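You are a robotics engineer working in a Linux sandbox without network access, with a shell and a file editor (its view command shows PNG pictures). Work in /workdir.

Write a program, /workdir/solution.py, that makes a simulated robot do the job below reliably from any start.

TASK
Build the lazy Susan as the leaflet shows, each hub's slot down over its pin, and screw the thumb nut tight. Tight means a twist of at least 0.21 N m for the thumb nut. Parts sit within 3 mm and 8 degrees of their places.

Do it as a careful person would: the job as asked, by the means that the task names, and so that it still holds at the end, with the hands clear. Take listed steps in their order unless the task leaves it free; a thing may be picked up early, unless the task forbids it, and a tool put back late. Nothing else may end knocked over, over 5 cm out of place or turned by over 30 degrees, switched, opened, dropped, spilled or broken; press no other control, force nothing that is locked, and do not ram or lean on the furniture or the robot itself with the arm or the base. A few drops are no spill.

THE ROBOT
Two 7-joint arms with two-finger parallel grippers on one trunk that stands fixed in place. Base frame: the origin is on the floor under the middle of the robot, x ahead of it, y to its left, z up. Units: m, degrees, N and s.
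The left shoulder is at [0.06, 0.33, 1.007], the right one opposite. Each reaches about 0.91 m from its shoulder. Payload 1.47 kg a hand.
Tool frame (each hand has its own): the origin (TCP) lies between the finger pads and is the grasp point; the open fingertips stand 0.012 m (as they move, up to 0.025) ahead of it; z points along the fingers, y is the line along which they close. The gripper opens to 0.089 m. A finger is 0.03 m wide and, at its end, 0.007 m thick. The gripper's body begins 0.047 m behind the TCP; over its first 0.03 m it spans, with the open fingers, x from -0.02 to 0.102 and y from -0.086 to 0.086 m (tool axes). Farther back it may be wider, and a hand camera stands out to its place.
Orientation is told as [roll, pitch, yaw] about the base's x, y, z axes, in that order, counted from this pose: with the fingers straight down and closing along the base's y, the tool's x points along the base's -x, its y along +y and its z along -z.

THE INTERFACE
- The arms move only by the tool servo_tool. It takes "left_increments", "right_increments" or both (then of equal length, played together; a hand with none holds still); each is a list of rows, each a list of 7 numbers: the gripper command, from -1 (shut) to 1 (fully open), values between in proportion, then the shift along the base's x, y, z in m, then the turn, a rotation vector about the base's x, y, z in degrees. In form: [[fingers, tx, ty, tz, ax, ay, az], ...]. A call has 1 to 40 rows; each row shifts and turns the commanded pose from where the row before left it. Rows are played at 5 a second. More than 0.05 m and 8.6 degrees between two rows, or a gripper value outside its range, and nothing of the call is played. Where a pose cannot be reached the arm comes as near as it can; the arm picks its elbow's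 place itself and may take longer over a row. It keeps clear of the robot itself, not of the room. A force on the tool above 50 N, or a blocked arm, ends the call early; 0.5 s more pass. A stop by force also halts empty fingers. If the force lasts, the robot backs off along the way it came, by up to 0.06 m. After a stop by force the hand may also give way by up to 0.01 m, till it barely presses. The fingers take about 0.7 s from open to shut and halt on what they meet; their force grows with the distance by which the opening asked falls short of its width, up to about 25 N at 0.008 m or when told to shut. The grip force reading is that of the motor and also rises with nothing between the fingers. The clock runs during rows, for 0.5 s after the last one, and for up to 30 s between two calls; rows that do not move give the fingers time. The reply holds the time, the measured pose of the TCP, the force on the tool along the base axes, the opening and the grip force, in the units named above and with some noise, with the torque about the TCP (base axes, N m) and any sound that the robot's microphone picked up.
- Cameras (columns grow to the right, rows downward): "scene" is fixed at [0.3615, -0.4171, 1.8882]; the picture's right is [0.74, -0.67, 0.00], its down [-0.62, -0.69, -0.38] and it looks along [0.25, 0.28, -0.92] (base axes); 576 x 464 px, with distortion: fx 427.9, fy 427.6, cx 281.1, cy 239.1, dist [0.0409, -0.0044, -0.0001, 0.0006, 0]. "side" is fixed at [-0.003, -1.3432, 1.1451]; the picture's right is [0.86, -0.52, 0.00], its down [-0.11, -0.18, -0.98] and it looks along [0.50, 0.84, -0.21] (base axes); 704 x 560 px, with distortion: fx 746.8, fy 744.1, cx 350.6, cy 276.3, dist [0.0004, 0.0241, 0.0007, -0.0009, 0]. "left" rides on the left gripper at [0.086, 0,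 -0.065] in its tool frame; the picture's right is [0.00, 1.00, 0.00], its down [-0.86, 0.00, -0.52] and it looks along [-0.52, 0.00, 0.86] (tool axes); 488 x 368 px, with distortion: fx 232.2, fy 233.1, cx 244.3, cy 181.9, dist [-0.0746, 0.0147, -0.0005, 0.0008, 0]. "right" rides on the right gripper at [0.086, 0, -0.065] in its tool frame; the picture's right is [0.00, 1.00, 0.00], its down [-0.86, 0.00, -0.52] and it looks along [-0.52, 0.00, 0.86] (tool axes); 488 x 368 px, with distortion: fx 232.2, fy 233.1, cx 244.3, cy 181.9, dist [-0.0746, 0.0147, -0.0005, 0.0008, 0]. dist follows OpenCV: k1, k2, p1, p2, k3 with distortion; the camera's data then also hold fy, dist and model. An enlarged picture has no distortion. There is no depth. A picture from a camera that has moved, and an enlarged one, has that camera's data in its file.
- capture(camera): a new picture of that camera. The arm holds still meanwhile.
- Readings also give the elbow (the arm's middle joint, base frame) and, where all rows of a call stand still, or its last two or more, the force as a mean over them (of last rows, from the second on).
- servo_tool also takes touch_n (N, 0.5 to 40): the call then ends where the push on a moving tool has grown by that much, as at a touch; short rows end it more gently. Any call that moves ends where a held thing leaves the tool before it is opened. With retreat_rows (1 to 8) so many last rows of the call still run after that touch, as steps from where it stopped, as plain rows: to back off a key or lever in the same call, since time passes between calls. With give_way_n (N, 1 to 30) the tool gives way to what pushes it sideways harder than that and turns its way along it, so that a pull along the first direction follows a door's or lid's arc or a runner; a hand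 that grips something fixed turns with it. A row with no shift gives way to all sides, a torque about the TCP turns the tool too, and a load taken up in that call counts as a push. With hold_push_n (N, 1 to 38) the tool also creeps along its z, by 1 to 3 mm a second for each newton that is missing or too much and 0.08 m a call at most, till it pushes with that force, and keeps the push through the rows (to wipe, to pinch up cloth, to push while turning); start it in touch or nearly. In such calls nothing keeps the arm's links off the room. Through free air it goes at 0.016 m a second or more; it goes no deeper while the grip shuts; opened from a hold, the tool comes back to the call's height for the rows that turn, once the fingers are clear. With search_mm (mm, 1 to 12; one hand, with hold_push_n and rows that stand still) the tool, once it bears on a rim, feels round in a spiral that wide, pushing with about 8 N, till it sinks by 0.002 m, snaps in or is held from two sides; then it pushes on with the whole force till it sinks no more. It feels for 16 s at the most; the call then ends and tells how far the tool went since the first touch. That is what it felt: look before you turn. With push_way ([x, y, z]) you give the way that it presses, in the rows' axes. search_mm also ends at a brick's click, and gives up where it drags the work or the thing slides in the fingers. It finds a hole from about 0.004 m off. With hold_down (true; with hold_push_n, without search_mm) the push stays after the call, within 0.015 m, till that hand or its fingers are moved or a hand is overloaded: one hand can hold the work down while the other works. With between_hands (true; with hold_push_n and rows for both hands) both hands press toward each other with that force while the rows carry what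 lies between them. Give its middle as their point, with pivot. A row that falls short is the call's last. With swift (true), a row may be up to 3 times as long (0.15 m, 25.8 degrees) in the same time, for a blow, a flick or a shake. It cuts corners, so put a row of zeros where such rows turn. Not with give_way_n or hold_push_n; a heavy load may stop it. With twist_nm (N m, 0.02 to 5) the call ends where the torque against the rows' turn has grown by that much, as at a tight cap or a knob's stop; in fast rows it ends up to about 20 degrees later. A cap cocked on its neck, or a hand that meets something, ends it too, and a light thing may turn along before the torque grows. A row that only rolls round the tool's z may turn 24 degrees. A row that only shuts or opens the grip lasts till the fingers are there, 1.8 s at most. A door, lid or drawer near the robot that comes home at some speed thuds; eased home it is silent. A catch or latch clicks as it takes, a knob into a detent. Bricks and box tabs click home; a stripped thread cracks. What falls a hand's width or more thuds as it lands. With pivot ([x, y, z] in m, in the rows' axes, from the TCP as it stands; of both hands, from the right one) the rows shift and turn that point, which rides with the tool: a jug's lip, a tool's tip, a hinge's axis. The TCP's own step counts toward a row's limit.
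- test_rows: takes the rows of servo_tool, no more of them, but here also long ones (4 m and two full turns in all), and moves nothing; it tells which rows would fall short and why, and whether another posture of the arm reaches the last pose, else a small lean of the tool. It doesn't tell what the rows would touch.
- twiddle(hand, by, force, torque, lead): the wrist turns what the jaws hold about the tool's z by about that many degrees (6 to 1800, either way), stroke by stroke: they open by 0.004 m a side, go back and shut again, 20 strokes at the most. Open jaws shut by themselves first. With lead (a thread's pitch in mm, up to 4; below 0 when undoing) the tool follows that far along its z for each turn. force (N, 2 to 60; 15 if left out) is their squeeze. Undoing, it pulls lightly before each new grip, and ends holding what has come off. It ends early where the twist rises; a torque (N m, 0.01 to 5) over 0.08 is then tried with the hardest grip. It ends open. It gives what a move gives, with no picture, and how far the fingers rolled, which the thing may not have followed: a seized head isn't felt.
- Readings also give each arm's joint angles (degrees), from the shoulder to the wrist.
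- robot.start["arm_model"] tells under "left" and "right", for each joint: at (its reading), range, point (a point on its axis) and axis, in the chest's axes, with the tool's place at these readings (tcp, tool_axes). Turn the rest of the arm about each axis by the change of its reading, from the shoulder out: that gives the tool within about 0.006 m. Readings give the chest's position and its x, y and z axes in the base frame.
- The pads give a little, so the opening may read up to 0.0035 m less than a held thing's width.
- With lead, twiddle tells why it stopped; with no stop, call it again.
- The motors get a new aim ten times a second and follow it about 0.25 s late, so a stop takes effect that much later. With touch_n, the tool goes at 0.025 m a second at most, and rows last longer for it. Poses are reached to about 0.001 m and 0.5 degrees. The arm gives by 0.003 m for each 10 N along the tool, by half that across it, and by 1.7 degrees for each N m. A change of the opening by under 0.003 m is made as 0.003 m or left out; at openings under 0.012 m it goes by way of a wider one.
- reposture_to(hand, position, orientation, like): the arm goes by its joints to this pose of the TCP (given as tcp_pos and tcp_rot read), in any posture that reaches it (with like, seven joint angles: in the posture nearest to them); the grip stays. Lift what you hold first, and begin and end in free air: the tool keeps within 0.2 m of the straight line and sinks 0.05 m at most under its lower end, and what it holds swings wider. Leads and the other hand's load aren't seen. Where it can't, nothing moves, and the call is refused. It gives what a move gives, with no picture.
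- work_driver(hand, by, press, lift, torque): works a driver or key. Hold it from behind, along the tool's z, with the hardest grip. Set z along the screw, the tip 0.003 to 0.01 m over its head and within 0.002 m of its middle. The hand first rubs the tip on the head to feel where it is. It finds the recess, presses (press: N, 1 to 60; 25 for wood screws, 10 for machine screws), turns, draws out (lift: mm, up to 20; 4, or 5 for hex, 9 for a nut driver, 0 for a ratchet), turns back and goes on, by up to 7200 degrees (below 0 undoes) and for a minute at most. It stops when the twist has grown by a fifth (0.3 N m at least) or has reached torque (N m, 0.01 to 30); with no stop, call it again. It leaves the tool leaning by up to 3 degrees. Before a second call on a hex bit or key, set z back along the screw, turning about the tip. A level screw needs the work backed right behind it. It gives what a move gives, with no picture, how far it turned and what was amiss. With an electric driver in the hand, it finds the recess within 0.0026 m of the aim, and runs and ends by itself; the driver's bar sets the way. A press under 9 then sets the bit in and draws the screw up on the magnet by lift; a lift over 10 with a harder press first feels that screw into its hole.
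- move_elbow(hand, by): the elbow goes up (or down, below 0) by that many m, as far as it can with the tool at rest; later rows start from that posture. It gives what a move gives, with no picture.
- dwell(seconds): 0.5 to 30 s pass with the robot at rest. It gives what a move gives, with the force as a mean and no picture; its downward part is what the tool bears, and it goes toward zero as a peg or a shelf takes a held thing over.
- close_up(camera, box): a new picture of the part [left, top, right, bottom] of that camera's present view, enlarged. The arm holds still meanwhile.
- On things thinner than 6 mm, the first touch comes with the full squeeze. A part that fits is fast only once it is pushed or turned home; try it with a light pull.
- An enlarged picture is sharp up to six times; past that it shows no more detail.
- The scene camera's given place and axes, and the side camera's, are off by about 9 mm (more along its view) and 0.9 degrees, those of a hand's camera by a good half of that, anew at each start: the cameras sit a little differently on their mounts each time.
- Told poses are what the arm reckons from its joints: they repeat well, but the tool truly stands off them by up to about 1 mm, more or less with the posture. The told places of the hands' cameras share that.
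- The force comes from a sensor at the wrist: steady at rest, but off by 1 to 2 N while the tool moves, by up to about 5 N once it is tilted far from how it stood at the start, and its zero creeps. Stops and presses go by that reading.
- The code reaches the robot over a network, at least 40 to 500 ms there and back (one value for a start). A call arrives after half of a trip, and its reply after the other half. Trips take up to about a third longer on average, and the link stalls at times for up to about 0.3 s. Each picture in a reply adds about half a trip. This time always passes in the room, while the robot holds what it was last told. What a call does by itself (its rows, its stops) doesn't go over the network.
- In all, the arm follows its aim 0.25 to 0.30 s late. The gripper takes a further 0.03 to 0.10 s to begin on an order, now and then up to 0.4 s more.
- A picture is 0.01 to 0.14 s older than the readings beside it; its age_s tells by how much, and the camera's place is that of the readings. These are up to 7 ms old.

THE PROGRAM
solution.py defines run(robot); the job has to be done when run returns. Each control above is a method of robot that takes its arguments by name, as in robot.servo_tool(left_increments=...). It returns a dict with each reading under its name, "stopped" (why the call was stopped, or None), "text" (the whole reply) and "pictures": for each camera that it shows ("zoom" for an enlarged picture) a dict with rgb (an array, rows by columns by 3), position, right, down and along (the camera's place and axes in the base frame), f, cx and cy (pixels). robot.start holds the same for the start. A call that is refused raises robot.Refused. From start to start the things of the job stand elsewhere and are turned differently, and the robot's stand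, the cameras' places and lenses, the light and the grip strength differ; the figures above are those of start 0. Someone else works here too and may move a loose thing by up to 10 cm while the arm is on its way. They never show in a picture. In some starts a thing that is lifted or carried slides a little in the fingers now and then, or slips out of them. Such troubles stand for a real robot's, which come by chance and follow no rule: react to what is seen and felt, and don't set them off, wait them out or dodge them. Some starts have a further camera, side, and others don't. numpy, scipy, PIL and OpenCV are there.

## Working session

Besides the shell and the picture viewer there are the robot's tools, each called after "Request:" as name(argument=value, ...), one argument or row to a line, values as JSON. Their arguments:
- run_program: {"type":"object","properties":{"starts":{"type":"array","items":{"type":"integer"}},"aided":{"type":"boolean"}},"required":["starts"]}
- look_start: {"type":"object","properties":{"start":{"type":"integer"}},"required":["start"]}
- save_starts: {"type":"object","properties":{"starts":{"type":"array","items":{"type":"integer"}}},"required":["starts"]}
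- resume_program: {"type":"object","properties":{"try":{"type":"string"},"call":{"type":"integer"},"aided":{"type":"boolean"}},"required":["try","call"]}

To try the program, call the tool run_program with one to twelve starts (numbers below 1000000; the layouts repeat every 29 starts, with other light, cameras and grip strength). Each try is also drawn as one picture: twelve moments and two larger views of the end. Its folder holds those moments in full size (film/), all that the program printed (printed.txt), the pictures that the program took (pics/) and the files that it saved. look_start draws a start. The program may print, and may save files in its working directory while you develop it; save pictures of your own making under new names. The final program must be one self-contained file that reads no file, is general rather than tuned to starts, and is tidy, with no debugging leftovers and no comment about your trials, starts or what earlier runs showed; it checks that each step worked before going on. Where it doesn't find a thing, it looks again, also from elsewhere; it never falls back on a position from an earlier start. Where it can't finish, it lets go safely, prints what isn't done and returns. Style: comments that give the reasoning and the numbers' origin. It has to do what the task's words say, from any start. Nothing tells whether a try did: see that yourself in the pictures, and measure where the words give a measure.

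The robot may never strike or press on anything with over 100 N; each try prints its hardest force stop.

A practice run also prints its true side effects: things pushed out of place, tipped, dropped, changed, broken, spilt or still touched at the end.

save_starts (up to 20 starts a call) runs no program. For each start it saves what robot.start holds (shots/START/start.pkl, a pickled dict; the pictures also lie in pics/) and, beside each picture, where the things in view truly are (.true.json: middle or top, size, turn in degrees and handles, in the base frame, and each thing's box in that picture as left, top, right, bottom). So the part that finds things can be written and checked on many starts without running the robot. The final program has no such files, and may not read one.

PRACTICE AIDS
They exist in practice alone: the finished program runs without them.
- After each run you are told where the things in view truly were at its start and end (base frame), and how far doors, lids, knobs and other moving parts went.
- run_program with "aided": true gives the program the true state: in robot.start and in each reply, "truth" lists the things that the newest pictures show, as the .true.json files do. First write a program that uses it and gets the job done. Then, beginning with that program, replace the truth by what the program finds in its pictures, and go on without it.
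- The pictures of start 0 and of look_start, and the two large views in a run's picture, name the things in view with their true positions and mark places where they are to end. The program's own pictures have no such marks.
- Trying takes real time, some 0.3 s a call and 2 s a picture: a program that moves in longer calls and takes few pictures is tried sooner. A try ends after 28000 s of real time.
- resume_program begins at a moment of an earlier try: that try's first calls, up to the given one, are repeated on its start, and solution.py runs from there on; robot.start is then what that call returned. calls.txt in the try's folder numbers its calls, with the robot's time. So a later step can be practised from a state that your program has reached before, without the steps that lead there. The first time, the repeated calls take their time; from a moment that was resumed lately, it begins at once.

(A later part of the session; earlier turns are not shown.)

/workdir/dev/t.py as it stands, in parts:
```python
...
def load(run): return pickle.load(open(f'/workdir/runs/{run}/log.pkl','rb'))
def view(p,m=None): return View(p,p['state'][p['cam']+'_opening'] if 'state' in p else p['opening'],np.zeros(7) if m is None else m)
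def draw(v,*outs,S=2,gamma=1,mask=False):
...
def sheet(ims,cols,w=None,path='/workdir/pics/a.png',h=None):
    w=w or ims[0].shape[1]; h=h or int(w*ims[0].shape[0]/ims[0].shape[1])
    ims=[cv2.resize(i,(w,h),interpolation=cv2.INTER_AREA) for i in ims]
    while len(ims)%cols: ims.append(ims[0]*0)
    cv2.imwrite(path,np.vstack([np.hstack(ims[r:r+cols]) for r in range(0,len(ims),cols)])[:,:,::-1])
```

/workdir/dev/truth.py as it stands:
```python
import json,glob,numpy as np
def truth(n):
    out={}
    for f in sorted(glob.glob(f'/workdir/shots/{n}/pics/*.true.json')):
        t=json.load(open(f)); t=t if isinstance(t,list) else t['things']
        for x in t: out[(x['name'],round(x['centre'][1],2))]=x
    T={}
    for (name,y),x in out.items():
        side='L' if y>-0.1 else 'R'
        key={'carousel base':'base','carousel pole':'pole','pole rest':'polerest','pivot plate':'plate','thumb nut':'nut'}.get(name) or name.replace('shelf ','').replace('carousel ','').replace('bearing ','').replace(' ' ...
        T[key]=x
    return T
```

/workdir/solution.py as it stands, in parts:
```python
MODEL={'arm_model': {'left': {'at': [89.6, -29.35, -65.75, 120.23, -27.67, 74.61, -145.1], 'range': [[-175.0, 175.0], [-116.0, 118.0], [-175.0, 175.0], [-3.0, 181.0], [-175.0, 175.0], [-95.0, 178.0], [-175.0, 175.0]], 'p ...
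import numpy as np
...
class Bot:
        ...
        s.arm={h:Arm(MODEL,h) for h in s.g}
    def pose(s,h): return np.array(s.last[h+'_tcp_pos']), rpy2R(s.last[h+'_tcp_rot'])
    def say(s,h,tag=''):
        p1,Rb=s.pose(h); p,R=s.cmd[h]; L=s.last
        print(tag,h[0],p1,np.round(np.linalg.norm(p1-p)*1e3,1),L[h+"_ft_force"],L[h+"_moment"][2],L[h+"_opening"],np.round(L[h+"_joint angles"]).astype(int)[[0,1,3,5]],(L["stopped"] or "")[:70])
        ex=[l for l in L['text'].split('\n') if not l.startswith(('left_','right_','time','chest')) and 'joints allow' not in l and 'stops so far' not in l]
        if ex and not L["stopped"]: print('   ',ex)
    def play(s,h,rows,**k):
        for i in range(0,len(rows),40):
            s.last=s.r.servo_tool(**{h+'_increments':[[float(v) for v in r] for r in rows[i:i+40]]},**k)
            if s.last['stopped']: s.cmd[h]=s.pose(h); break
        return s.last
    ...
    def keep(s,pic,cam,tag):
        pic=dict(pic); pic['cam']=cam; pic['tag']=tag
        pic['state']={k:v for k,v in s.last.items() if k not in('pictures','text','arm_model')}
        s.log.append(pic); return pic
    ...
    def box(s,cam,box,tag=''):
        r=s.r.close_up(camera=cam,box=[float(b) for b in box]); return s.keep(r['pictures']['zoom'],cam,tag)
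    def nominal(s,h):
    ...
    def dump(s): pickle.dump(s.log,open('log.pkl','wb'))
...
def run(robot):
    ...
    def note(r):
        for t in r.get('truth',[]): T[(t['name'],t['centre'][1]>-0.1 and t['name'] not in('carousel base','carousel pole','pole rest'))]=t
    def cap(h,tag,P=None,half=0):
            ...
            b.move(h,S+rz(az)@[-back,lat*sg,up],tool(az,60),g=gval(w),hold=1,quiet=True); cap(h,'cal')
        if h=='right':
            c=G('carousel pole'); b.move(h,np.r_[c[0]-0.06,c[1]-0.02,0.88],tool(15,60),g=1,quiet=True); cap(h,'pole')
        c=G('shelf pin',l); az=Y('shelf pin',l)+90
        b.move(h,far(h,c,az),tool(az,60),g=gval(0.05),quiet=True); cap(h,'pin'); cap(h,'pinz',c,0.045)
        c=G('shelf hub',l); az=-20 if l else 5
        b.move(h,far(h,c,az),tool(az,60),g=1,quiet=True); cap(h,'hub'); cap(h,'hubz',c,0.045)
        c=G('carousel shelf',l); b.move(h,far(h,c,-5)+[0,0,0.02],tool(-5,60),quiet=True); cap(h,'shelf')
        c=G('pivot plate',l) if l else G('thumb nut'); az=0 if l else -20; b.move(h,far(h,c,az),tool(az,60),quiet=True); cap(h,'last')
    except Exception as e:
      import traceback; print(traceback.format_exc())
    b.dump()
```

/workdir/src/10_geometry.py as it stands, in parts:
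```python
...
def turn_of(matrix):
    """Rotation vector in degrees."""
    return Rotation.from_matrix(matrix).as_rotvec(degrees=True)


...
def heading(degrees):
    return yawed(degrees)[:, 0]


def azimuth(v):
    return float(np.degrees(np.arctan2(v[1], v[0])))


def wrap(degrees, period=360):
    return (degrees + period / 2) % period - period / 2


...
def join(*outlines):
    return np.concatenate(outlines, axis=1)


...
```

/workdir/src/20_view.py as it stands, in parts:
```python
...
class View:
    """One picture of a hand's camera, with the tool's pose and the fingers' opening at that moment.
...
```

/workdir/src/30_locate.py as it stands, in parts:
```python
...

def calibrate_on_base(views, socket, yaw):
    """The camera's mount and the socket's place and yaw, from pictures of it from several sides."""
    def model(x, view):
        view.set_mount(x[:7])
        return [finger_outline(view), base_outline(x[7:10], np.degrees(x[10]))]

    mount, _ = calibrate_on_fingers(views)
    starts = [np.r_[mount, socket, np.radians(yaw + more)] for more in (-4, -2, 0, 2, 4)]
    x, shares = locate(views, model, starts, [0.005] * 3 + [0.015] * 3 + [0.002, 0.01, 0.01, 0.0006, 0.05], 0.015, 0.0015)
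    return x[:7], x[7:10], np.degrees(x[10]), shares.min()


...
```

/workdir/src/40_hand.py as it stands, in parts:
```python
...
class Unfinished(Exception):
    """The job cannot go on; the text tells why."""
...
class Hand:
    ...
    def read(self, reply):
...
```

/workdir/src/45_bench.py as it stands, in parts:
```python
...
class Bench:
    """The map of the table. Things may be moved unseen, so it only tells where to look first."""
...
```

```bash
cd /workdir; cat > dev/wrap.py <<'E'


# ================= development wrapper (not part of the final program)
import builtins, pickle, traceback, time as _time, warnings
warnings.simplefilter('ignore')
np.set_printoptions(precision=4, suppress=True, linewidth=220)
_LOG = open('log.txt', 'w'); _REC = open('rec.pkl', 'wb'); _S = dict(n=0, t=0, T={})
def _log(*a): builtins.print(*a, file=_LOG, flush=True)
def print(*a): builtins.print(f"[{_S['n']} t{_S['t']:.0f}]", *a); _log('!!', *a)
def _rec(x): pickle.dump(x, _REC); _REC.flush()
def _short(x):
    if isinstance(x, View): return f'V{x.n}'
    if isinstance(x, np.ndarray): return 'R' + str(turn_of(x).round(1)) if x.shape == (3, 3) else str(x)
    if isinstance(x, (float, np.floating)): return f'{x:.3f}'
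    if isinstance(x, (list, tuple)): return '(' + ' '.join(_short(y) for y in x) + ')'
    return str(x)
def _pack(x):
    if isinstance(x, View): return dict(view=x.n, opening=x.opening, mount=x.mount0)
    return [_pack(y) for y in x] if isinstance(x, list) else x
_vinit = View.__init__
def _vi(self, picture, opening, mount):
    _vinit(self, picture, opening, mount); self.n = picture.get('n'); self.mount0 = mount
View.__init__ = _vi
def _wrap(name):
    f = globals()[name]
    def g(*a, **k):
        packed = [_pack(x) for x in a]; r = f(*a, **k)
        _rec(dict(fit=name, args=packed, kw=k, out=r, T=dict(_S['T']), n=_S['n']))
        _log('  ~', name, _short(a[0]), a[1] if isinstance(a[1], str) else '', '->', _short(r)); return r
    globals()[name] = g
for _n in [n for n in list(globals()) if n.startswith(('locate_', 'calibrate_on_base'))]: _wrap(_n)
_upd = Bench.update
def _u(self, view, *a, **k):
    r = _upd(self, view, *a, **k); _log('  ~ map', view.n, ' '.join(f'{t.kind}({t.place[0]:.3f},{t.place[1]:.3f};{t.score:.2f})' for t in r)); return r
Bench.update = _u
class _Robot:
    def __init__(s, r): s.r = r; s.start = r.start; s.Refused = r.Refused; s.note(r.start)
    def note(s, r):
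        for t in r.get('truth', []):
            for k in [k for k, o in _S['T'].items() if o['name'] == t['name'] and (t['name'] in ('carousel base', 'carousel pole', 'pole rest', 'pivot plate', 'thumb nut') or np.linalg.norm(np.subtract(o['centre'], t['centre'])) < 0.004)]: del _S['T'][k]
            _S['T'][(t['name'], _S['n'], tuple(t['centre']))] = t
    def __getattr__(s, name):
        def call(**k):
            try: r = getattr(s.r, name)(**k)
            except s.Refused as e: _log('REFUSED', name, e); raise
            _S['n'] += 1; _S['t'] = r.get('time', _S['t']); s.note(r)
            for cam, p in r.get('pictures', {}).items():
                p['n'] = _S['n']; q = dict(p); q['rgb'] = cv2.imencode('.png', p['rgb'])[1]; q['cam'] = k.get('camera'); q['truth'] = r.get('truth'); _rec(dict(pic=q))
                if r.get('truth') and cam == 'zoom':
                    c = np.array(p['position']); d = np.array(p['along'])
                    near = sorted(r['truth'], key=lambda t: np.linalg.norm(np.cross(t['centre'] - c, d)))[:2]
                    _log(_S['n'], 'zoom', k['camera'][0], ' '.join(f"{t['name'].split()[-1]}{t['centre']}y{t['yaw']:.0f}t{t['tilt']}" for t in near))
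            h = k.get('hand') or ('left' if 'left_increments' in k else 'right')
            if h + '_tcp_pos' in r and name not in ('capture', 'close_up'):
                R = Rotation.from_euler('xyz', r[h + '_tcp_rot'], degrees=True).as_matrix() @ FINGERS_DOWN
                ex = [l[:110] for l in r['text'].split('\n') if l and not l.startswith(('left_', 'right_', 'time', 'chest')) and 'stops so far' not in l]
                _log(_S['n'], f"t{r['time']:.0f}", name[:4], h[0], len(k.get(h + '_increments', [])), np.array(r[h + '_tcp_pos']), f'az{azimuth(R[:, 2]):.0f}', 'F', r[h + '_ft_force'], 'M', r[h + '_moment'][2], 'o', r[h + '_opening'],
                     np.round(r[h + '_joint angles']).astype(int), 'touch' if 'touch_n' in k else '', ex or '')
            return r
        return call
_att = Job.attempt
def _a(self, name, step):
    if STOP and STOP in name: raise Unfinished('dev stop')
    _log('==', name); _att(self, name, step)
Job.attempt = _a
_run = run
def run(robot):
    try: _run(_Robot(robot))
    except Exception: builtins.print(traceback.format_exc()[-900:]); _log(traceback.format_exc())
    builtins.print(f"calls {_S['n']} time {_S['t']:.0f} cpu {_time.process_time():.0f}")
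E
cat > build.sh <<'E'
#!/bin/bash
# build.sh [dev [STOP]]
cd /workdir; cat src/*.py > solution.py
if [ "$1" = dev ]; then cat dev/wrap.py >> solution.py; echo "STOP = '$2'" >> solution.py; [ -f dev/extra.py ] && cat dev/extra.py >> solution.py; fi
python3 -m py_compile solution.py && rm -rf __pycache__; wc -l solution.py
E
chmod +x build.sh
cat >> dev/t.py <<'E'

class Rec:
    def __init__(s,run):
        s.pics={}; s.fits=[]
        with open(f'/workdir/runs/{run}/rec.pkl','rb') as f:
            while True:
                try: x=pickle.load(f)
                except Exception: break
                if 'pic' in x: s.pics[x['pic']['n']]=x['pic']
                else: s.fits.append(x)
    def pic(s,n):
        p=dict(s.pics[n]); p['rgb']=cv2.imdecode(p['rgb'],1); return p
    def un(s,x):
        if isinstance(x,dict) and 'view' in x:
            v=View(s.pic(x['view']),x['opening'],x['mount']); v.n=x['view']; return v
        return [s.un(y) for y in x] if isinstance(x,list) else x
    def args(s,f): return [s.un(a) for a in f['args']]
    def of(s,name): return [f for f in s.fits if f['fit']==name]
def label(im,t):
    im=np.ascontiguousarray(im); cv2.putText(im,str(t),(4,int(im.shape[1]/28)),0,im.shape[1]/800,(255,255,0),max(1,im.shape[1]//480)); return im
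E
cat > dev/extra.py <<'E'
_llp = locate_lying_pole
def locate_lying_pole(view, middle, yaw):
    sh, y, share = _llp(view, middle, yaw)
    t = [t for t in _S['T'].values() if t['name'] == 'carousel pole'][0]
    y = t['yaw'] - 90
    return np.array(t['centre']) - (POLE_LENGTH + STUD_LENGTH - TANG_LENGTH) / 2 * heading(y), y, 1.0
E
./build.sh dev "lower ring"
```

```text
1640 solution.py
```

Request:
run_program(
  starts=[1,2,4,6],
  aided=true,
)

```text
start 1: the program ran to its end; ended at 273 s after 130 calls; force stops 0; side effects: none; picture: runs/031_start1/film.png
truly, at the start (base frame, m): carousel base middle [0.754, -0.104, 0.761], turned -95.0 degrees; carousel pole middle [0.573, -0.097, 0.759], turned -3.0 degrees; shelf pin middle [0.669, 0.049, 0.757], turned -77.0 degrees; shelf hub middle [0.577, 0.127, 0.751], turned -82.0 degrees; bearing ring middle [0.568, 0.207, 0.744], turned -85.0 degrees; carousel shelf middle [0.77, 0.244, 0.755], turned -86.0 degrees; shelf collar middle [0.578, 0.269, 0.747], turned -74.0 degrees; shelf pin middle [0.692, -0.261, 0.757], turned -79.0 degrees; shelf hub middle [0.662, -0.332, 0.751], turned -87.0 degrees; bearing ring middle [0.661, -0.484, 0.744], turned -80.0 degrees; carousel shelf middle [0.852, -0.438, 0.755], turned -95.0 degrees; shelf collar middle [0.673, -0.414, 0.747], turned -79.0 degrees; pivot plate middle [0.561, 0.376, 0.746], turned -87.0 degrees; thumb nut middle [0.644, -0.583, 0.747], turned -122.0 degrees; pole rest middle [0.574, -0.096, 0.749], turned -93.0 degrees; pin rest middle [0.669, 0.05, 0.748], turned -77.0 degrees
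truly, at the end (base frame, m): carousel base middle [0.754, -0.104, 0.761], turned -95.0 degrees; carousel pole middle [0.754, -0.104, 0.892], turned 85.0 degrees; shelf pin middle [0.669, 0.049, 0.757], turned -77.0 degrees; shelf hub middle [0.577, 0.127, 0.751], turned -82.0 degrees; bearing ring middle [0.568, 0.207, 0.744], turned -85.0 degrees; carousel shelf middle [0.77, 0.244, 0.755], turned -86.0 degrees; shelf collar middle [0.578, 0.269, 0.747], turned -74.0 degrees; shelf pin middle [0.753, -0.104, 0.802], turned -96.0 degrees; shelf hub middle [0.754, -0.104, 0.807], turned -97.0 degrees; bearing ring middle [0.661, -0.484, 0.744], turned -80.0 degrees; carousel shelf middle [0.852, -0.438, 0.755], turned -95.0 degrees; shelf collar middle [0.673, -0.414, 0.747], turned -79.0 degrees; pivot plate middle [0.561, 0.376, 0.746], turned -87.0 degrees; thumb nut middle [0.644, -0.583, 0.747], turned -122.0 degrees; pin rest middle [0.692, -0.261, 0.748], turned -79.0 degrees; pin rest middle [0.669, 0.05, 0.748], turned -77.0 degrees
[31 t72] stand the pole in the base: the pole is not where it was seen
[37 t90] stand the pole in the base: the pole is not where it was seen
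[43 t108] stand the pole in the base: the pole is not where it was seen
[129 t270] Stopped: dev stop. Not done: fit the lower ring, fit the lower shelf, fit the lower collar, fit the upper pin, fit the upper hub, fit the upper ring, fit the upper shelf, fit the upper collar, fit the pivot plate, screw the thumb nut tight.
calls 130 time 273 cpu 57

start 2: the program ran to its end; ended at 363 s after 204 calls; force stops 0; side effects: none; picture: runs/031_start2/film.png
truly, at the start (base frame, m): carousel base middle [0.8, -0.095, 0.761], turned -82.0 degrees; carousel pole middle [0.592, -0.101, 0.759], turned -1.0 degrees; shelf pin middle [0.738, 0.08, 0.757], turned -90.0 degrees; shelf hub middle [0.57, 0.121, 0.751], turned -65.0 degrees; bearing ring middle [0.554, 0.214, 0.744], turned -98.0 degrees; carousel shelf middle [0.776, 0.254, 0.755], turned -98.0 degrees; shelf collar middle [0.554, 0.287, 0.747], turned -107.0 degrees; shelf pin middle [0.725, -0.256, 0.757], turned -81.0 degrees; shelf hub middle [0.568, -0.315, 0.751], turned -85.0 degrees; bearing ring middle [0.569, -0.382, 0.744], turned -90.0 degrees; carousel shelf middle [0.809, -0.459, 0.755], turned -81.0 degrees; shelf collar middle [0.625, -0.406, 0.747], turned -93.0 degrees; pivot plate middle [0.568, 0.375, 0.746], turned -105.0 degrees; thumb nut middle [0.577, -0.53, 0.747], turned -100.0 degrees; pole rest middle [0.593, -0.101, 0.749], turned -91.0 degrees; pin rest middle [0.725, -0.256, 0.748], turned -81.0 degrees
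truly, at the end (base frame, m): carousel base middle [0.8, -0.095, 0.761], turned -82.0 degrees; carousel pole middle [0.801, -0.095, 0.892], turned 98.0 degrees; shelf pin middle [0.8, -0.095, 0.802], turned -82.0 degrees; shelf hub middle [0.801, -0.095, 0.807], turned -82.0 degrees; bearing ring middle [0.554, 0.214, 0.744], turned -98.0 degrees; carousel shelf middle [0.776, 0.254, 0.755], turned -98.0 degrees; shelf collar middle [0.554, 0.287, 0.747], turned -107.0 degrees; shelf pin middle [0.838, -0.02, 0.755], turned 80.0 degrees; shelf hub middle [0.568, -0.315, 0.751], turned -85.0 degrees; bearing ring middle [0.569, -0.382, 0.744], turned -90.0 degrees; carousel shelf middle [0.809, -0.459, 0.755], turned -81.0 degrees; shelf collar middle [0.625, -0.406, 0.747], turned -93.0 degrees; pivot plate middle [0.568, 0.375, 0.746], turned -105.0 degrees; thumb nut middle [0.577, -0.53, 0.747], turned -100.0 degrees; pin rest middle [0.725, -0.255, 0.748], turned -81.0 degrees; pin rest middle [0.738, 0.08, 0.748], turned -90.0 degrees
[32 t76] stand the pole in the base: the pole is not where it was seen
[136 t248] fit the lower pin: the pin does not slide home
[203 t359] Stopped: dev stop. Not done: fit the lower ring, fit the lower shelf, fit the lower collar, fit the upper pin, fit the upper hub, fit the upper ring, fit the upper shelf, fit the upper collar, fit the pivot plate, screw the thumb nut tight.
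calls 204 time 363 cpu 55

start 4: the program ran to its end; ended at 268 s after 119 calls; force stops 0; side effects: none; picture: runs/031_start4/film.png
truly, at the start (base frame, m): carousel base middle [0.74, -0.125, 0.761], turned -90.0 degrees; carousel pole middle [0.559, -0.077, 0.759], turned -2.0 degrees; shelf pin middle [0.756, 0.053, 0.757], turned -92.0 degrees; shelf hub middle [0.582, 0.131, 0.751], turned -95.0 degrees; bearing ring middle [0.593, 0.196, 0.744], turned -88.0 degrees; carousel shelf middle [0.764, 0.243, 0.755], turned -91.0 degrees; shelf collar middle [0.559, 0.315, 0.747], turned -77.0 degrees; shelf pin middle [0.673, -0.306, 0.757], turned -102.0 degrees; shelf hub middle [0.565, -0.324, 0.751], turned -115.0 degrees; bearing ring middle [0.605, -0.412, 0.744], turned -68.0 degrees; carousel shelf middle [0.876, -0.402, 0.755], turned -99.0 degrees; shelf collar middle [0.678, -0.498, 0.747], turned -114.0 degrees; pivot plate middle [0.567, 0.388, 0.746], turned -106.0 degrees; thumb nut middle [0.677, -0.578, 0.747], turned -103.0 degrees; pole rest middle [0.56, -0.077, 0.749], turned -92.0 degrees
truly, at the end (base frame, m): carousel base middle [0.74, -0.125, 0.761], turned -90.0 degrees; carousel pole middle [0.741, -0.125, 0.892], turned 90.0 degrees; shelf pin middle [0.742, -0.125, 0.802], turned -90.0 degrees; shelf hub middle [0.582, 0.131, 0.751], turned -95.0 degrees; bearing ring middle [0.593, 0.196, 0.744], turned -88.0 degrees; carousel shelf middle [0.764, 0.243, 0.755], turned -91.0 degrees; shelf collar middle [0.559, 0.315, 0.747], turned -77.0 degrees; shelf pin middle [0.673, -0.306, 0.757], turned -102.0 degrees; shelf hub middle [0.741, -0.125, 0.807], turned -90.0 degrees; bearing ring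 middle [0.605, -0.412, 0.744], turned -68.0 degrees; carousel shelf middle [0.876, -0.402, 0.755], turned -99.0 degrees; shelf collar middle [0.678, -0.498, 0.747], turned -114.0 degrees; pivot plate middle [0.567, 0.388, 0.746], turned -106.0 degrees; thumb nut middle [0.677, -0.578, 0.747], turned -103.0 degrees; pin rest middle [0.673, -0.306, 0.748], turned -102.0 degrees; pin rest middle [0.756, 0.053, 0.748], turned -92.0 degrees
[118 t265] Stopped: dev stop. Not done: fit the lower ring, fit the lower shelf, fit the lower collar, fit the upper pin, fit the upper hub, fit the upper ring, fit the upper shelf, fit the upper collar, fit the pivot plate, screw the thumb nut tight.
calls 119 time 268 cpu 40

start 6: the program ran to its end; ended at 109 s after 50 calls; force stops 0; side effects: none; picture: runs/031_start6/film.png
truly, at the start (base frame, m): carousel base middle [0.735, -0.097, 0.761], turned -99.0 degrees; carousel pole middle [0.554, -0.12, 0.759], turned 2.0 degrees; shelf pin middle [0.643, 0.061, 0.757], turned -85.0 degrees; shelf hub middle [0.548, 0.135, 0.751], turned -91.0 degrees; bearing ring middle [0.589, 0.208, 0.744], turned -86.0 degrees; carousel shelf middle [0.755, 0.225, 0.755], turned -90.0 degrees; shelf collar middle [0.584, 0.263, 0.747], turned -92.0 degrees; shelf pin middle [0.73, -0.274, 0.757], turned -60.0 degrees; shelf hub middle [0.595, -0.326, 0.751], turned -97.0 degrees; bearing ring middle [0.637, -0.448, 0.744], turned -89.0 degrees; carousel shelf middle [0.811, -0.444, 0.755], turned -90.0 degrees; shelf collar middle [0.574, -0.458, 0.747], turned -76.0 degrees; pivot plate middle [0.573, 0.393, 0.746], turned -93.0 degrees; thumb nut middle [0.55, -0.529, 0.747], turned -82.0 degrees; pin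 rest middle [0.643, 0.061, 0.748], turned -85.0 degrees; pole rest middle [0.554, -0.119, 0.749], turned -88.0 degrees
truly, at the end (base frame, m): carousel base middle [0.735, -0.097, 0.761], turned -99.0 degrees; carousel pole middle [0.554, -0.12, 0.759], turned 2.0 degrees; shelf pin middle [0.643, 0.061, 0.757], turned -85.0 degrees; shelf hub middle [0.548, 0.135, 0.751], turned -91.0 degrees; bearing ring middle [0.589, 0.208, 0.744], turned -86.0 degrees; carousel shelf middle [0.755, 0.225, 0.755], turned -90.0 degrees; shelf collar middle [0.584, 0.263, 0.747], turned -92.0 degrees; shelf pin middle [0.73, -0.274, 0.757], turned -60.0 degrees; shelf hub middle [0.595, -0.326, 0.751], turned -97.0 degrees; bearing ring middle [0.637, -0.448, 0.744], turned -89.0 degrees; carousel shelf middle [0.811, -0.444, 0.755], turned -90.0 degrees; shelf collar middle [0.574, -0.458, 0.747], turned -76.0 degrees; pivot plate middle [0.573, 0.393, 0.746], turned -93.0 degrees; thumb nut middle [0.55, -0.529, 0.747], turned -82.0 degrees; pin rest middle [0.729, -0.273, 0.748], turned -60.0 degrees; pin rest middle [0.643, 0.061, 0.748], turned -85.0 degrees
[31 t72] stand the pole in the base: the pole is not where it was seen
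[37 t91] stand the pole in the base: the pole is not where it was seen
[43 t98] stand the pole in the base: the right arm does not reach [0.9  0.07 0.92]
[49 t104] stand the pole in the base: the right arm does not reach [0.9  0.07 0.92]
[49 t104] Stopped: four attempts failed. Not done: stand the pole in the base, fit the lower pin, fit the lower hub, fit the lower ring, fit the lower shelf, fit the lower collar, fit the upper pin, fit the upper hub, fit the upper ring, fit the upper shelf, fit the upper collar, fit the pivot plate, screw the thumb nut tight.
calls 50 time 109 cpu 31
```

```bash
cd /workdir; sed -n '/== stand/,/!! fit the lower pin/p' runs/031_start2/log.txt | cut -c1-215 | sed 's/serv //; s/  */ /g'
```

```text
== stand the pole in the base
27 t65 move l 0 [ 0.6919 -0.107 0.8426] az-15 F [-0.3, 0.1, 0.2] M -0.04 o 0.0204 [ 66 67 -33 65 122 -13 -78] ['left hand out of reach, approached as far as the arm can: row 1']
28 t68 l 14 [0.5508 0.321 0.8903] az-0 F [-0.1, -0.1, 0.2] M 0.0 o 0.0204 [100 58 -89 150 149 39 -98] ["left joints allow a turn about the tool's z of: [120.0, -340.0]"]
29 t71 r 8 [ 0.6192 -0.2275 0.92 ] az15 F [1.2, -0.7, 1.3] M 0.12 o 0.0884 [ 10 16 -6 144 -15 -41 8] ["right joints allow a turn about the tool's z of: [310.0, -290.0]"]
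30 t75 repo r 0 [ 0.5989 -0.1082 0.9187] az180 F [-0.5, 0.4, 0.2] M 0.02 o 0.0884 [ 20 46 -2 57 8 98 109] 
31 t76 r 3 [ 0.5988 -0.1077 0.9193] az-180 F [-0.7, 0.7, 0.2] M 0.04 o 0.0884 [ 20 46 -1 56 8 99 109] ["right joints allow a turn about the tool's z of: [70.0, -300.0]"]
!! stand the pole in the base: the pole is not where it was seen
33 t82 r 17 [ 0.5195 -0.2611 0.8997] az9 F [1.0, -1.0, 0.6] M 0.13 o 0.0 [ 35 -6 -28 142 -174 8 171] ["right joints allow a turn about the tool's z of: [120.0, -340.0]"]
 ~ map 34 hub(0.566,-0.313;0.96) ring(0.567,-0.382;0.96) collar(0.624,-0.406;0.92) pin(0.722,-0.256;0.76) pole(0.593,-0.081;0.73) shelf(0.803,-0.456;0.99)
35 t89 r 5 [ 0.6114 -0.2308 0.9195] az15 F [1.3, -0.7, 1.3] M 0.13 o 0.0888 [ 103 -53 -95 134 -142 29 94] ["right joints allow a turn about the tool's z of: [130.0, -330.0]"]
36 t93 repo r 0 [ 0.5912 -0.1104 0.9185] az177 F [-0.7, 0.7, 0.3] M 0.04 o 0.0888 [ 19 43 0 62 8 96 111] 
37 t94 r 3 [ 0.5918 -0.1117 0.9191] az177 F [-0.8, 0.9, 0.2] M 0.05 o 0.0888 [ 19 43 0 62 8 96 111] ["right joints allow a turn about the tool's z of: [70.0, -310.0]"]
 ~ locate_lying_pole V38 -> ([0.5941 0.03 0.759 ] 268.863 0.689)
39 t98 r 5 [ 0.6098 -0.1032 0.804 ] az179 F [-0.8, 0.6, 0.1] M 0.04 o 0.034 [ 20 53 0 63 8 84 108] ["right joints allow a turn about the tool's z of: [70.0, -310.0]"]
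40 t100 r 9 [ 0.5981 -0.103 0.7765] az179 F [-0.7, 0.6, 0.1] M 0.04 o 0.034 [ 20 52 0 69 8 79 108] touch ["right joints allow a turn about the tool's z of: [80.0, -310.0]"]
41 t102 r 3 [ 0.5981 -0.103 0.7765] az179 F [-0.9, 0.5, 0.1] M 0.03 o 0.0188 [ 20 52 0 69 8 79 108] ["right joints allow a turn about the tool's z of: [80.0, -310.0]"]
42 t103 r 5 [ 0.5986 -0.1033 0.8059] az179 F [-0.4, 0.7, -1.0] M 0.05 o 0.0188 [ 20 50 0 68 8 82 108] ["right joints allow a turn about the tool's z of: [70.0, -310.0]"]
43 t105 r 7 [ 0.5978 -0.1037 0.9761] az179 F [-0.8, 0.6, -1.1] M 0.04 o 0.0188 [ 20 47 0 45 8 108 112] ["right joints allow a turn about the tool's z of: [70.0, -300.0]"]
44 t109 r 14 [ 0.5982 -0.1038 0.976 ] az-91 F [0.3, -0.2, -2.1] M -0.02 o 0.0188 [ 26 32 6 71 -21 89 36] ["right joints allow a turn about the tool's z of: [150.0, -220.0]"]
45 t112 r 12 [ 0.5989 -0.1036 0.9762] az-12 F [0.4, -0.5, -1.5] M 0.02 o 0.0188 [ 12 10 16 109 -23 46 -38] ["right joints allow a turn about the tool's z of: [220.0, -140.0]"]
46 t115 r 14 [ 0.7354 -0.1115 0.9825] az77 F [-0.7, 1.1, 2.7] M -0.14 o 0.0188 [ -30 54 45 84 71 58 -127] ["right joints allow a turn about the tool's z of: [300.0, -50.0]"]
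47 t117 r 4 [ 0.7963 -0.1124 1.0101] az76 F [-0.6, 0.9, 2.7] M -0.13 o 0.0188 [ -21 62 41 62 64 61 -115] ["right joints allow a turn about the tool's z of: [290.0, -60.0]"]
48 t118 r 4 [ 0.7957 -0.1117 0.9347] az76 F [-0.6, 1.0, 2.6] M -0.12 o 0.0188 [ -20 69 40 60 64 61 -121] ["right joints allow a turn about the tool's z of: [290.0, -60.0]"]
49 t120 move l 0 [0.5508 0.3211 0.8903] az-0 F [0.1, 0.1, 0.2] M -0.03 o 0.0204 [ 104 9 -101 144 175 22 -166] ['left hand out of reach, approached as far as the arm can: row 1']
50 t124 l 13 [ 0.6818 -0.0799 0.8012] az-15 F [0.1, 0.2, 0.1] M -0.05 o 0.0888 [ 82 81 -61 76 152 2 -80] ["left joints allow a turn about the tool's z of: [150.0, -280.0]"]
51 zoom l base[0.8, -0.095, 0.761]y-82t0 pole[0.8, -0.094, 0.934]y104t0
52 t125 move l 0 [ 0.682 -0.079 0.8012] az-15 F [0.2, 0.3, 0.2] M -0.06 o 0.0888 [ 78 76 -57 73 172 0 -108] ['left hand out of reach, approached as far as the arm can: row 1']
53 t127 l 6 [0.762 0.0301 0.8104] az-45 F [-0.3, 0.0, -0.3] M 0.03 o 0.0888 [ 58 67 -54 88 142 52 -112] ["left joints allow a turn about the tool's z of: [100.0, -360.0]"]
54 zoom l base[0.8, -0.095, 0.761]y-82t0 pin[0.738, 0.08, 0.757]y-90t90
 ~ locate_tang (V51 V54) -> ([ 0.8002 -0.0942 0.8247] R[-0.4 -0.2 14.2] [ 0.8002 -0.0947 0.783 ] 8.331 0.833)
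55 t130 r 4 [ 0.794 -0.1129 0.9216] az71 F [-0.6, 1.2, 2.5] M -0.15 o 0.0188 [ -23 67 43 69 70 54 -128] ["right joints allow a turn about the tool's z of: [300.0, -50.0]"]
56 t132 r 3 [ 0.7944 -0.1123 0.9207] az70 F [-0.3, 0.7, 2.4] M -0.08 o 0.0188 [ -23 67 43 70 70 53 -128] ["right joints allow a turn about the tool's z of: [300.0, -50.0]"]
57 t133 r 18 [ 0.7942 -0.1123 0.9148] az70 F [-0.4, 0.7, 2.8] M -0.09 o 0.0188 [ -23 67 43 69 70 53 -129] touch ["right joints allow a turn about the tool's z of: [300.0, -50.0]", 'stopped in row 6 (
58 t135 r 3 [ 0.7943 -0.1124 0.9266] az70 F [-0.5, 0.9, 2.4] M -0.11 o 0.0188 [ -23 66 43 70 70 53 -128] ["right joints allow a turn about the tool's z of: [300.0, -50.0]"]
59 t136 move l 0 [0.762 0.0305 0.8114] az-45 F [0.1, 0.1, 0.0] M -0.01 o 0.0888 [ 30 52 -14 84 127 32 -132] ['left hand out of reach, approached as far as the arm can: row 1']
60 zoom l base[0.8, -0.095, 0.761]y-82t0 pin[0.738, 0.08, 0.757]y-90t90
61 t139 l 6 [ 0.6822 -0.0803 0.7998] az-15 F [0.0, 0.0, 0.1] M -0.01 o 0.0888 [ 77 75 -56 72 175 0 -112] ["left joints allow a turn about the tool's z of: [150.0, -280.0]"]
62 zoom l base[0.8, -0.095, 0.761]y-82t0 pole[0.8, -0.095, 0.926]y98t0
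 ~ locate_tang (V60 V62) -> ([ 0.8007 -0.0938 0.8162] R[ 0.5 -0. 8.8] [ 0.8003 -0.0945 0.7825] 8.295 0.902)
63 t142 r 3 [ 0.7935 -0.112 0.9214] az70 F [-0.4, 1.0, 2.3] M -0.1 o 0.0188 [ -23 66 43 71 70 52 -128] ["right joints allow a turn about the tool's z of: [300.0, -50.0]"]
64 t144 r 3 [ 0.7935 -0.112 0.921 ] az70 F [-0.3, 1.0, 2.4] M -0.09 o 0.0188 [ -23 66 43 71 70 52 -129] ["right joints allow a turn about the tool's z of: [300.0, -50.0]"]
65 t148 r 18 [ 0.7942 -0.112 0.8938] az70 F [-1.7, 0.1, 6.6] M -0.07 o 0.0188 [ -22 69 42 69 70 53 -130] touch ["right joints allow a turn about the tool's z of: [300.0, -50.0]"]
66 t150 r 3 [ 0.7941 -0.112 0.8938] az70 F [-0.4, 0.8, 3.7] M -0.1 o 0.0488 [ -22 69 43 69 70 52 -130] ["right joints allow a turn about the tool's z of: [300.0, -50.0]"]
67 t151 r 4 [ 0.7761 -0.1587 0.8905] az70 F [-0.4, 0.8, 3.6] M -0.09 o 0.0488 [ -29 66 42 75 70 56 -132] ["right joints allow a turn about the tool's z of: [300.0, -40.0]"]
68 t153 r 5 [ 0.7266 -0.2582 0.9201] az70 F [-0.3, 0.7, 3.5] M -0.07 o 0.0488 [ -43 57 41 88 68 64 -132] ["right joints allow a turn about the tool's z of: [310.0, -100.0]"]
69 t157 repo r 0 [ 0.5794 -0.2944 0.9002] az8 F [1.3, -0.9, 1.0] M 0.13 o 0.0488 [ -3 15 2 154 -9 -48 1] 
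== fit the lower pin
70 t158 move l 0 [ 0.6821 -0.0802 0.8 ] az-15 F [0.2, 0.2, 0.0] M -0.05 o 0.0888 [ 77 75 -56 73 175 0 -112] ['left hand out of reach, approached as far as the arm can: row 1']
71 t162 l 13 [0.5501 0.3208 0.8902] az-0 F [0.0, 0.1, 0.1] M -0.03 o 0.0888 [ 100 55 -90 150 149 38 -101] ["left joints allow a turn about the tool's z of: [120.0, -340.0]"]
72 t164 r 5 [ 0.6383 -0.2648 0.8347] az6 F [1.3, -0.9, 1.2] M 0.13 o 0.0196 [ 4 34 3 138 1 -52 -2] ["right joints allow a turn about the tool's z of: [290.0, -290.0]"]
 ~ map 73 pin(0.725,-0.255;0.91) shelf(0.806,-0.453;0.79)
74 zoom r pin[0.725, -0.256, 0.757]y-81t90 rest[0.725, -0.256, 0.748]y-81t0
 ~ locate_lying_pin V74 -> ([ 0.7253 -0.2552 0.7565] 9.185 0.887)
75 t169 r 4 [ 0.7083 -0.2584 0.7974] az9 F [1.1, -0.8, 0.9] M 0.13 o 0.0168 [ 1 46 4 121 -5 -47 -2] ["right joints allow a turn about the tool's z of: [300.0, -290.0]"]
76 zoom r pin[0.725, -0.256, 0.757]y-81t90 rest[0.725, -0.256, 0.748]y-81t0
 ~ locate_lying_pin V76 -> ([ 0.7251 -0.2551 0.7565] 9.106 0.873)
77 t171 r 3 [ 0.7084 -0.2575 0.7888] az9 F [1.1, -0.7, 0.9] M 0.12 o 0.0168 [ 1 48 4 120 -5 -48 -2] ["right joints allow a turn about the tool's z of: [300.0, -290.0]"]
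78 t173 r 8 [ 0.7082 -0.2582 0.7772] az9 F [1.4, -0.6, 1.0] M 0.11 o 0.0168 [ 1 50 4 119 -5 -49 -2] touch ["right joints allow a turn about the tool's z of: [300.0, -290.0]"]
79 t175 r 3 [ 0.7082 -0.2582 0.7772] az9 F [1.2, -0.6, 1.0] M 0.11 o 0.006 [ 1 50 4 119 -5 -49 -2] ["right joints allow a turn about the tool's z of: [300.0, -290.0]"]
80 t176 r 4 [ 0.7083 -0.2584 0.7909] az9 F [1.4, -0.9, 0.7] M 0.14 o 0.006 [ 1 48 4 120 -5 -48 -2] ["right joints allow a turn about the tool's z of: [300.0, -290.0]"]
81 t178 r 6 [ 0.7344 -0.1039 0.8232] az8 F [1.5, -0.9, 0.9] M 0.14 o 0.006 [ 27 49 -1 106 26 -36 -12] ["right joints allow a turn about the tool's z of: [300.0, -320.0]"]
82 t180 move l 0 [0.5504 0.3205 0.8903] az-0 F [-0.1, 0.4, 0.1] M -0.07 o 0.0888 [ 100 16 -96 145 169 24 -154] ['left hand out of reach, approached as far as the arm can: row 1']
83 t183 l 11 [0.7618 0.0402 0.8193] az-50 F [-0.3, 0.1, -0.2] M 0.02 o 0.0888 [ 49 59 -44 87 128 51 -115] ["left joints allow a turn about the tool's z of: [100.0, -300.0]"]
84 zoom r base[0.8, -0.095, 0.761]y-82t0 pin[0.751, -0.102, 0.803]y-82t90
85 zoom l base[0.8, -0.095, 0.761]y-82t0 pin[0.751, -0.102, 0.803]y-82t90
 ~ locate_pin_at_hole V84 -> ([ 0.8002 -0.0943 0.8021] 7.295 [ 0.7508 -0.1009 0.8029] R[-6.7 90.3 6.2] 0.926)
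86 t185 r 4 [ 0.7461 -0.1027 0.8221] az8 F [1.1, -0.7, 1.1] M 0.12 o 0.006 [ 27 51 -2 103 26 -36 -12] ["right joints allow a turn about the tool's z of: [300.0, -320.0]"]
87 zoom r base[0.8, -0.095, 0.761]y-82t0 pin[0.763, -0.101, 0.802]y-82t90
88 zoom l base[0.8, -0.095, 0.761]y-82t0 pin[0.763, -0.101, 0.802]y-82t90
 ~ locate_pin_at_hole V87 -> ([ 0.8003 -0.0943 0.802 ] 7.624 [ 0.7626 -0.1 0.802 ] R[-6.9 89.7 5.9] 0.741)
89 t187 r 3 [ 0.746 -0.1027 0.8221] az8 F [1.3, -0.8, 1.1] M 0.13 o 0.006 [ 27 51 -2 103 26 -36 -12] ["right joints allow a turn about the tool's z of: [300.0, -320.0]"]
90 t190 r 10 [ 0.7605 -0.1002 0.8224] az8 F [1.2, -0.8, 0.8] M 0.12 o 0.006 [ 27 53 -3 99 27 -33 -13] touch ["right joints allow a turn about the tool's z of: [300.0, -330.0]"]
91 t191 r 3 [ 0.7605 -0.1002 0.8225] az8 F [1.1, -0.9, 0.9] M 0.14 o 0.018 [ 27 52 -2 99 26 -33 -12] ["right joints allow a turn about the tool's z of: [300.0, -330.0]"]
92 t193 r 4 [ 0.7205 -0.1057 0.8227] az8 F [1.2, -0.5, 1.1] M 0.09 o 0.018 [ 26 48 0 109 25 -39 -11] ["right joints allow a turn about the tool's z of: [300.0, -320.0]"]
93 t194 move l 0 [0.7618 0.0403 0.8197] az-50 F [0.1, 0.3, -0.2] M -0.02 o 0.0888 [ 36 52 -25 85 120 41 -122] ['left hand out of reach, approached as far as the arm can: row 1']
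94 t196 r 3 [ 0.7118 -0.1074 0.8092] az8 F [1.4, -0.9, 1.0] M 0.14 o 0.05 [ 26 49 0 111 25 -41 -10] ["right joints allow a turn about the tool's z of: [290.0, -320.0]"]
95 zoom r pin[0.777, -0.098, 0.8]y-81t96 base[0.8, -0.095, 0.761]y-82t0
96 zoom l base[0.8, -0.095, 0.761]y-82t0 pin[0.777, -0.098, 0.8]y-81t96
 ~ locate_pin_in_hole (V95 V96) -> ([ 0.8001 -0.0942 0.8023] [ 0.7759 -0.0976 0.8004] R[-5.8 83.9 6.4] 1.000)
97 t198 r 3 [ 0.7302 -0.1044 0.8032] az8 F [1.4, -0.6, 1.1] M 0.11 o 0.02 [ 26 56 0 105 22 -47 -8] ["right joints allow a turn about the tool's z of: [290.0, -310.0]"]
98 t199 r 3 [ 0.7362 -0.1041 0.8032] az8 F [1.2, -0.8, 1.1] M 0.14 o 0.02 [ 25 56 0 103 22 -46 -8] ["right joints allow a turn about the tool's z of: [290.0, -310.0]"]
99 t201 r 3 [ 0.7361 -0.1041 0.8032] az8 F [1.1, -0.9, 1.2] M 0.13 o 0.006 [ 25 56 0 103 22 -46 -8] ["right joints allow a turn about the tool's z of: [290.0, -310.0]"]
100 t202 r 3 [ 0.7365 -0.1034 0.8092] az8 F [1.4, -1.4, 0.8] M 0.13 o 0.006 [ 26 51 -1 104 25 -37 -11] ["right joints allow a turn about the tool's z of: [300.0, -320.0]"]
101 t206 r 15 [ 0.7618 -0.099 0.8094] az8 F [1.5, -1.2, 0.7] M 0.12 o 0.006 [ 27 54 -2 98 26 -33 -12] touch ["right joints allow a turn about the tool's z of: [300.0, -330.0]"]
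102 t207 r 3 [ 0.7618 -0.099 0.8094] az8 F [1.3, -0.7, 0.9] M 0.11 o 0.018 [ 27 54 -2 98 26 -33 -12] ["right joints allow a turn about the tool's z of: [300.0, -330.0]"]
103 t208 r 3 [ 0.7419 -0.1017 0.8089] az8 F [1.3, -0.8, 1.1] M 0.13 o 0.018 [ 26 52 -1 103 25 -36 -11] ["right joints allow a turn about the tool's z of: [300.0, -320.0]"]
104 t210 r 3 [ 0.7112 -0.1079 0.81 ] az8 F [1.3, -0.6, 0.6] M 0.11 o 0.05 [ 26 49 0 111 24 -41 -10] ["right joints allow a turn about the tool's z of: [290.0, -320.0]"]
105 zoom r base[0.8, -0.095, 0.761]y-82t0 pin[0.802, -0.094, 0.802]y-82t90
106 zoom l base[0.8, -0.095, 0.761]y-82t0 pin[0.802, -0.094, 0.802]y-82t90
 ~ locate_pin_in_hole (V105 V106) -> ([ 0.7995 -0.0937 0.802 ] [ 0.8021 -0.0938 0.8015] R[-4.5 90.3 4.5] 0.987)
107 t212 r 4 [ 0.7566 -0.0994 0.8087] az8 F [1.2, -0.8, 1.0] M 0.12 o 0.02 [ 27 54 -2 99 26 -33 -12] ["right joints allow a turn about the tool's z of: [300.0, -330.0]"]
108 t213 r 3 [ 0.7623 -0.0995 0.8085] az8 F [1.3, -0.9, 0.8] M 0.14 o 0.02 [ 27 54 -3 98 26 -33 -12] ["right joints allow a turn about the tool's z of: [300.0, -330.0]"]
109 t215 r 3 [ 0.7625 -0.0993 0.8087] az8 F [1.4, -1.1, 0.9] M 0.08 o 0.006 [ 27 54 -2 98 26 -33 -12] ["right joints allow a turn about the tool's z of: [300.0, -330.0]"]
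110 t216 r 3 [ 0.7624 -0.0993 0.8086] az8 F [1.4, -1.0, 0.7] M 0.11 o 0.006 [ 27 55 -2 98 25 -33 -12] ["right joints allow a turn about the tool's z of: [300.0, -330.0]"]
111 t218 r 4 [ 0.7596 -0.0997 0.8094] az8 F [1.5, -1.0, 1.0] M 0.11 o 0.006 [ 27 54 -2 98 25 -34 -11] touch ["right joints allow a turn about the tool's z of: [300.0, -330.0]"]
112 t219 r 3 [ 0.7596 -0.0997 0.8095] az8 F [1.5, -0.6, 1.0] M 0.12 o 0.018 [ 27 54 -2 98 25 -34 -11] ["right joints allow a turn about the tool's z of: [300.0, -330.0]"]
113 t220 r 3 [ 0.7406 -0.1024 0.8094] az8 F [1.1, -0.6, 1.0] M 0.1 o 0.018 [ 26 52 -1 103 25 -37 -11] ["right joints allow a turn about the tool's z of: [300.0, -320.0]"]
114 t222 r 3 [ 0.7102 -0.1063 0.809 ] az8 F [1.2, -0.7, 1.0] M 0.12 o 0.05 [ 26 49 0 111 24 -41 -10] ["right joints allow a turn about the tool's z of: [290.0, -320.0]"]
115 zoom r base[0.8, -0.095, 0.761]y-82t0 pin[0.798, -0.094, 0.802]y-82t90
116 zoom l base[0.8, -0.095, 0.761]y-82t0 pin[0.798, -0.094, 0.802]y-82t90
 ~ locate_pin_in_hole (V115 V116) -> ([ 0.8005 -0.0936 0.8021] [ 0.8033 -0.0938 0.8017] R[-4.3 90.3 4.3] 0.873)
117 t224 r 4 [ 0.7583 -0.0994 0.8094] az8 F [1.5, -0.8, 0.9] M 0.15 o 0.02 [ 28 54 -3 98 27 -33 -12] ["right joints allow a turn about the tool's z of: [300.0, -330.0]"]
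118 t225 r 3 [ 0.7635 -0.0998 0.8093] az8 F [1.3, -0.7, 0.9] M 0.12 o 0.02 [ 27 54 -3 97 26 -32 -12] ["right joints allow a turn about the tool's z of: [300.0, -330.0]"]
119 t227 r 3 [ 0.7639 -0.0986 0.8082] az9 F [1.2, -0.8, 1.1] M 0.13 o 0.02 [ 26 55 -2 97 25 -33 -11] ["right joints allow a turn about the tool's z of: [300.0, -330.0]"]
120 t228 r 3 [ 0.7637 -0.0988 0.8097] az8 F [1.4, -0.7, 1.0] M 0.12 o 0.02 [ 28 54 -3 97 27 -32 -12] ["right joints allow a turn about the tool's z of: [300.0, -330.0]"]
121 t229 r 3 [ 0.7636 -0.0988 0.8096] az8 F [1.1, -0.8, 0.9] M 0.1 o 0.006 [ 28 54 -3 97 27 -32 -12] ["right joints allow a turn about the tool's z of: [300.0, -330.0]"]
122 t231 r 3 [ 0.7638 -0.0993 0.8094] az9 F [0.4, -0.7, 1.5] M 0.13 o 0.006 [ 27 55 -2 97 25 -33 -11] ["right joints allow a turn about the tool's z of: [300.0, -330.0]"]
123 t232 r 4 [ 0.7619 -0.0993 0.8089] az8 F [1.7, -1.3, 2.7] M 0.09 o 0.006 [ 27 55 -2 98 25 -34 -11] touch ["right joints allow a turn about the tool's z of: [300.0, -330.0]"]
124 t234 r 3 [ 0.7619 -0.0992 0.809 ] az8 F [1.1, -0.8, 0.8] M 0.13 o 0.018 [ 27 54 -2 98 25 -34 -11] ["right joints allow a turn about the tool's z of: [300.0, -330.0]"]
125 t235 r 3 [ 0.742 -0.1022 0.8086] az8 F [1.3, -0.7, 0.7] M 0.11 o 0.018 [ 26 52 -1 103 25 -37 -11] ["right joints allow a turn about the tool's z of: [300.0, -320.0]"]
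126 t236 r 3 [ 0.7111 -0.1065 0.8094] az8 F [1.4, -0.9, 0.9] M 0.14 o 0.05 [ 27 48 0 111 25 -40 -10] ["right joints allow a turn about the tool's z of: [290.0, -320.0]"]
127 zoom r base[0.8, -0.095, 0.761]y-82t0 pin[0.797, -0.094, 0.802]y-81t90
128 zoom l base[0.8, -0.095, 0.761]y-82t0 pin[0.797, -0.094, 0.802]y-81t90
 ~ locate_pin_in_hole (V127 V128) -> ([ 0.8006 -0.0939 0.8019] [ 0.7966 -0.0945 0.8015] R[-5.7 89.8 5.7] 0.924)
129 t239 r 4 [ 0.7513 -0.101 0.8079] az8 F [1.2, -0.8, 1.0] M 0.13 o 0.02 [ 27 53 -2 101 25 -35 -11] ["right joints allow a turn about the tool's z of: [300.0, -320.0]"]
130 t240 r 3 [ 0.7574 -0.1009 0.8093] az8 F [1.2, -0.7, 1.0] M 0.11 o 0.02 [ 27 54 -3 99 26 -34 -11] ["right joints allow a turn about the tool's z of: [300.0, -330.0]"]
131 t241 r 3 [ 0.7569 -0.0998 0.8085] az8 F [1.2, -0.7, 1.1] M 0.12 o 0.02 [ 27 54 -2 99 25 -34 -11] ["right joints allow a turn about the tool's z of: [300.0, -330.0]"]
132 t243 r 3 [ 0.7569 -0.0997 0.8085] az8 F [1.2, -0.6, 1.2] M 0.11 o 0.006 [ 27 54 -2 99 25 -34 -11] ["right joints allow a turn about the tool's z of: [300.0, -330.0]"]
133 t244 r 3 [ 0.7568 -0.0998 0.809 ] az9 F [1.1, -0.6, 1.1] M 0.11 o 0.006 [ 27 54 -2 99 25 -34 -11] ["right joints allow a turn about the tool's z of: [300.0, -320.0]"]
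134 t246 r 5 [ 0.7612 -0.1007 0.809 ] az9 F [1.1, -0.2, 0.9] M 0.12 o 0.006 [ 26 54 -2 98 25 -34 -11] touch ["right joints allow a turn about the tool's z of: [300.0, -330.0]"]
135 t247 r 3 [ 0.7612 -0.1007 0.809 ] az9 F [1.1, -0.6, 0.9] M 0.1 o 0.018 [ 26 54 -2 98 25 -34 -11] ["right joints allow a turn about the tool's z of: [300.0, -330.0]"]
136 t248 r 3 [ 0.7415 -0.103 0.8092] az9 F [1.1, -0.7, 0.8] M 0.11 o 0.018 [ 26 52 -1 103 24 -37 -10] ["right joints allow a turn about the tool's z of: [300.0, -320.0]"]
!! fit the lower pin: the pin does not slide home
```

```bash
cd /workdir; cat > dev/v1.py <<'E'
exec(open('/workdir/dev/t.py').read())
ims=[]
for n,i in((1,31),(2,32),(6,31),(6,37)):
    R=Rec(f'031_start{n}'); ims.append(label(R.pic(i)['rgb'],f'{n} {i}'))
sheet(ims,2,700)
E
python3 dev/v1.py; grep "map" runs/031_start6/log.txt
```

```text
  ~ map 3 hub(0.550,0.149;0.95) ring(0.590,0.216;0.94) collar(0.586,0.270;0.84) pin(0.649,0.076;0.43) shelf(0.746,0.235;0.89)
  ~ map 5 ring(0.591,0.208;0.95) collar(0.587,0.261;0.86) pin(0.644,0.066;0.84) plate(0.576,0.385;0.83) shelf(0.752,0.224;0.83)
  ~ map 8 hub(0.596,-0.321;0.97) ring(0.639,-0.445;0.97) collar(0.575,-0.454;0.88) pin(0.731,-0.270;0.75) shelf(0.812,-0.441;0.98)
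  ~ map 10 hub(0.594,-0.324;0.98) ring(0.636,-0.450;0.95) collar(0.572,-0.459;0.85) pin(0.729,-0.272;0.83) pole(0.551,-0.078;0.71) shelf(0.812,-0.444;0.98)
  ~ map 33 hub(0.596,-0.325;0.97) ring(0.639,-0.447;0.95) pin(0.730,-0.272;0.85) collar(0.576,-0.457;0.82) pole(0.554,-0.084;0.68) pole(0.896,0.099;0.54) shelf(0.812,-0.441;0.99)
```

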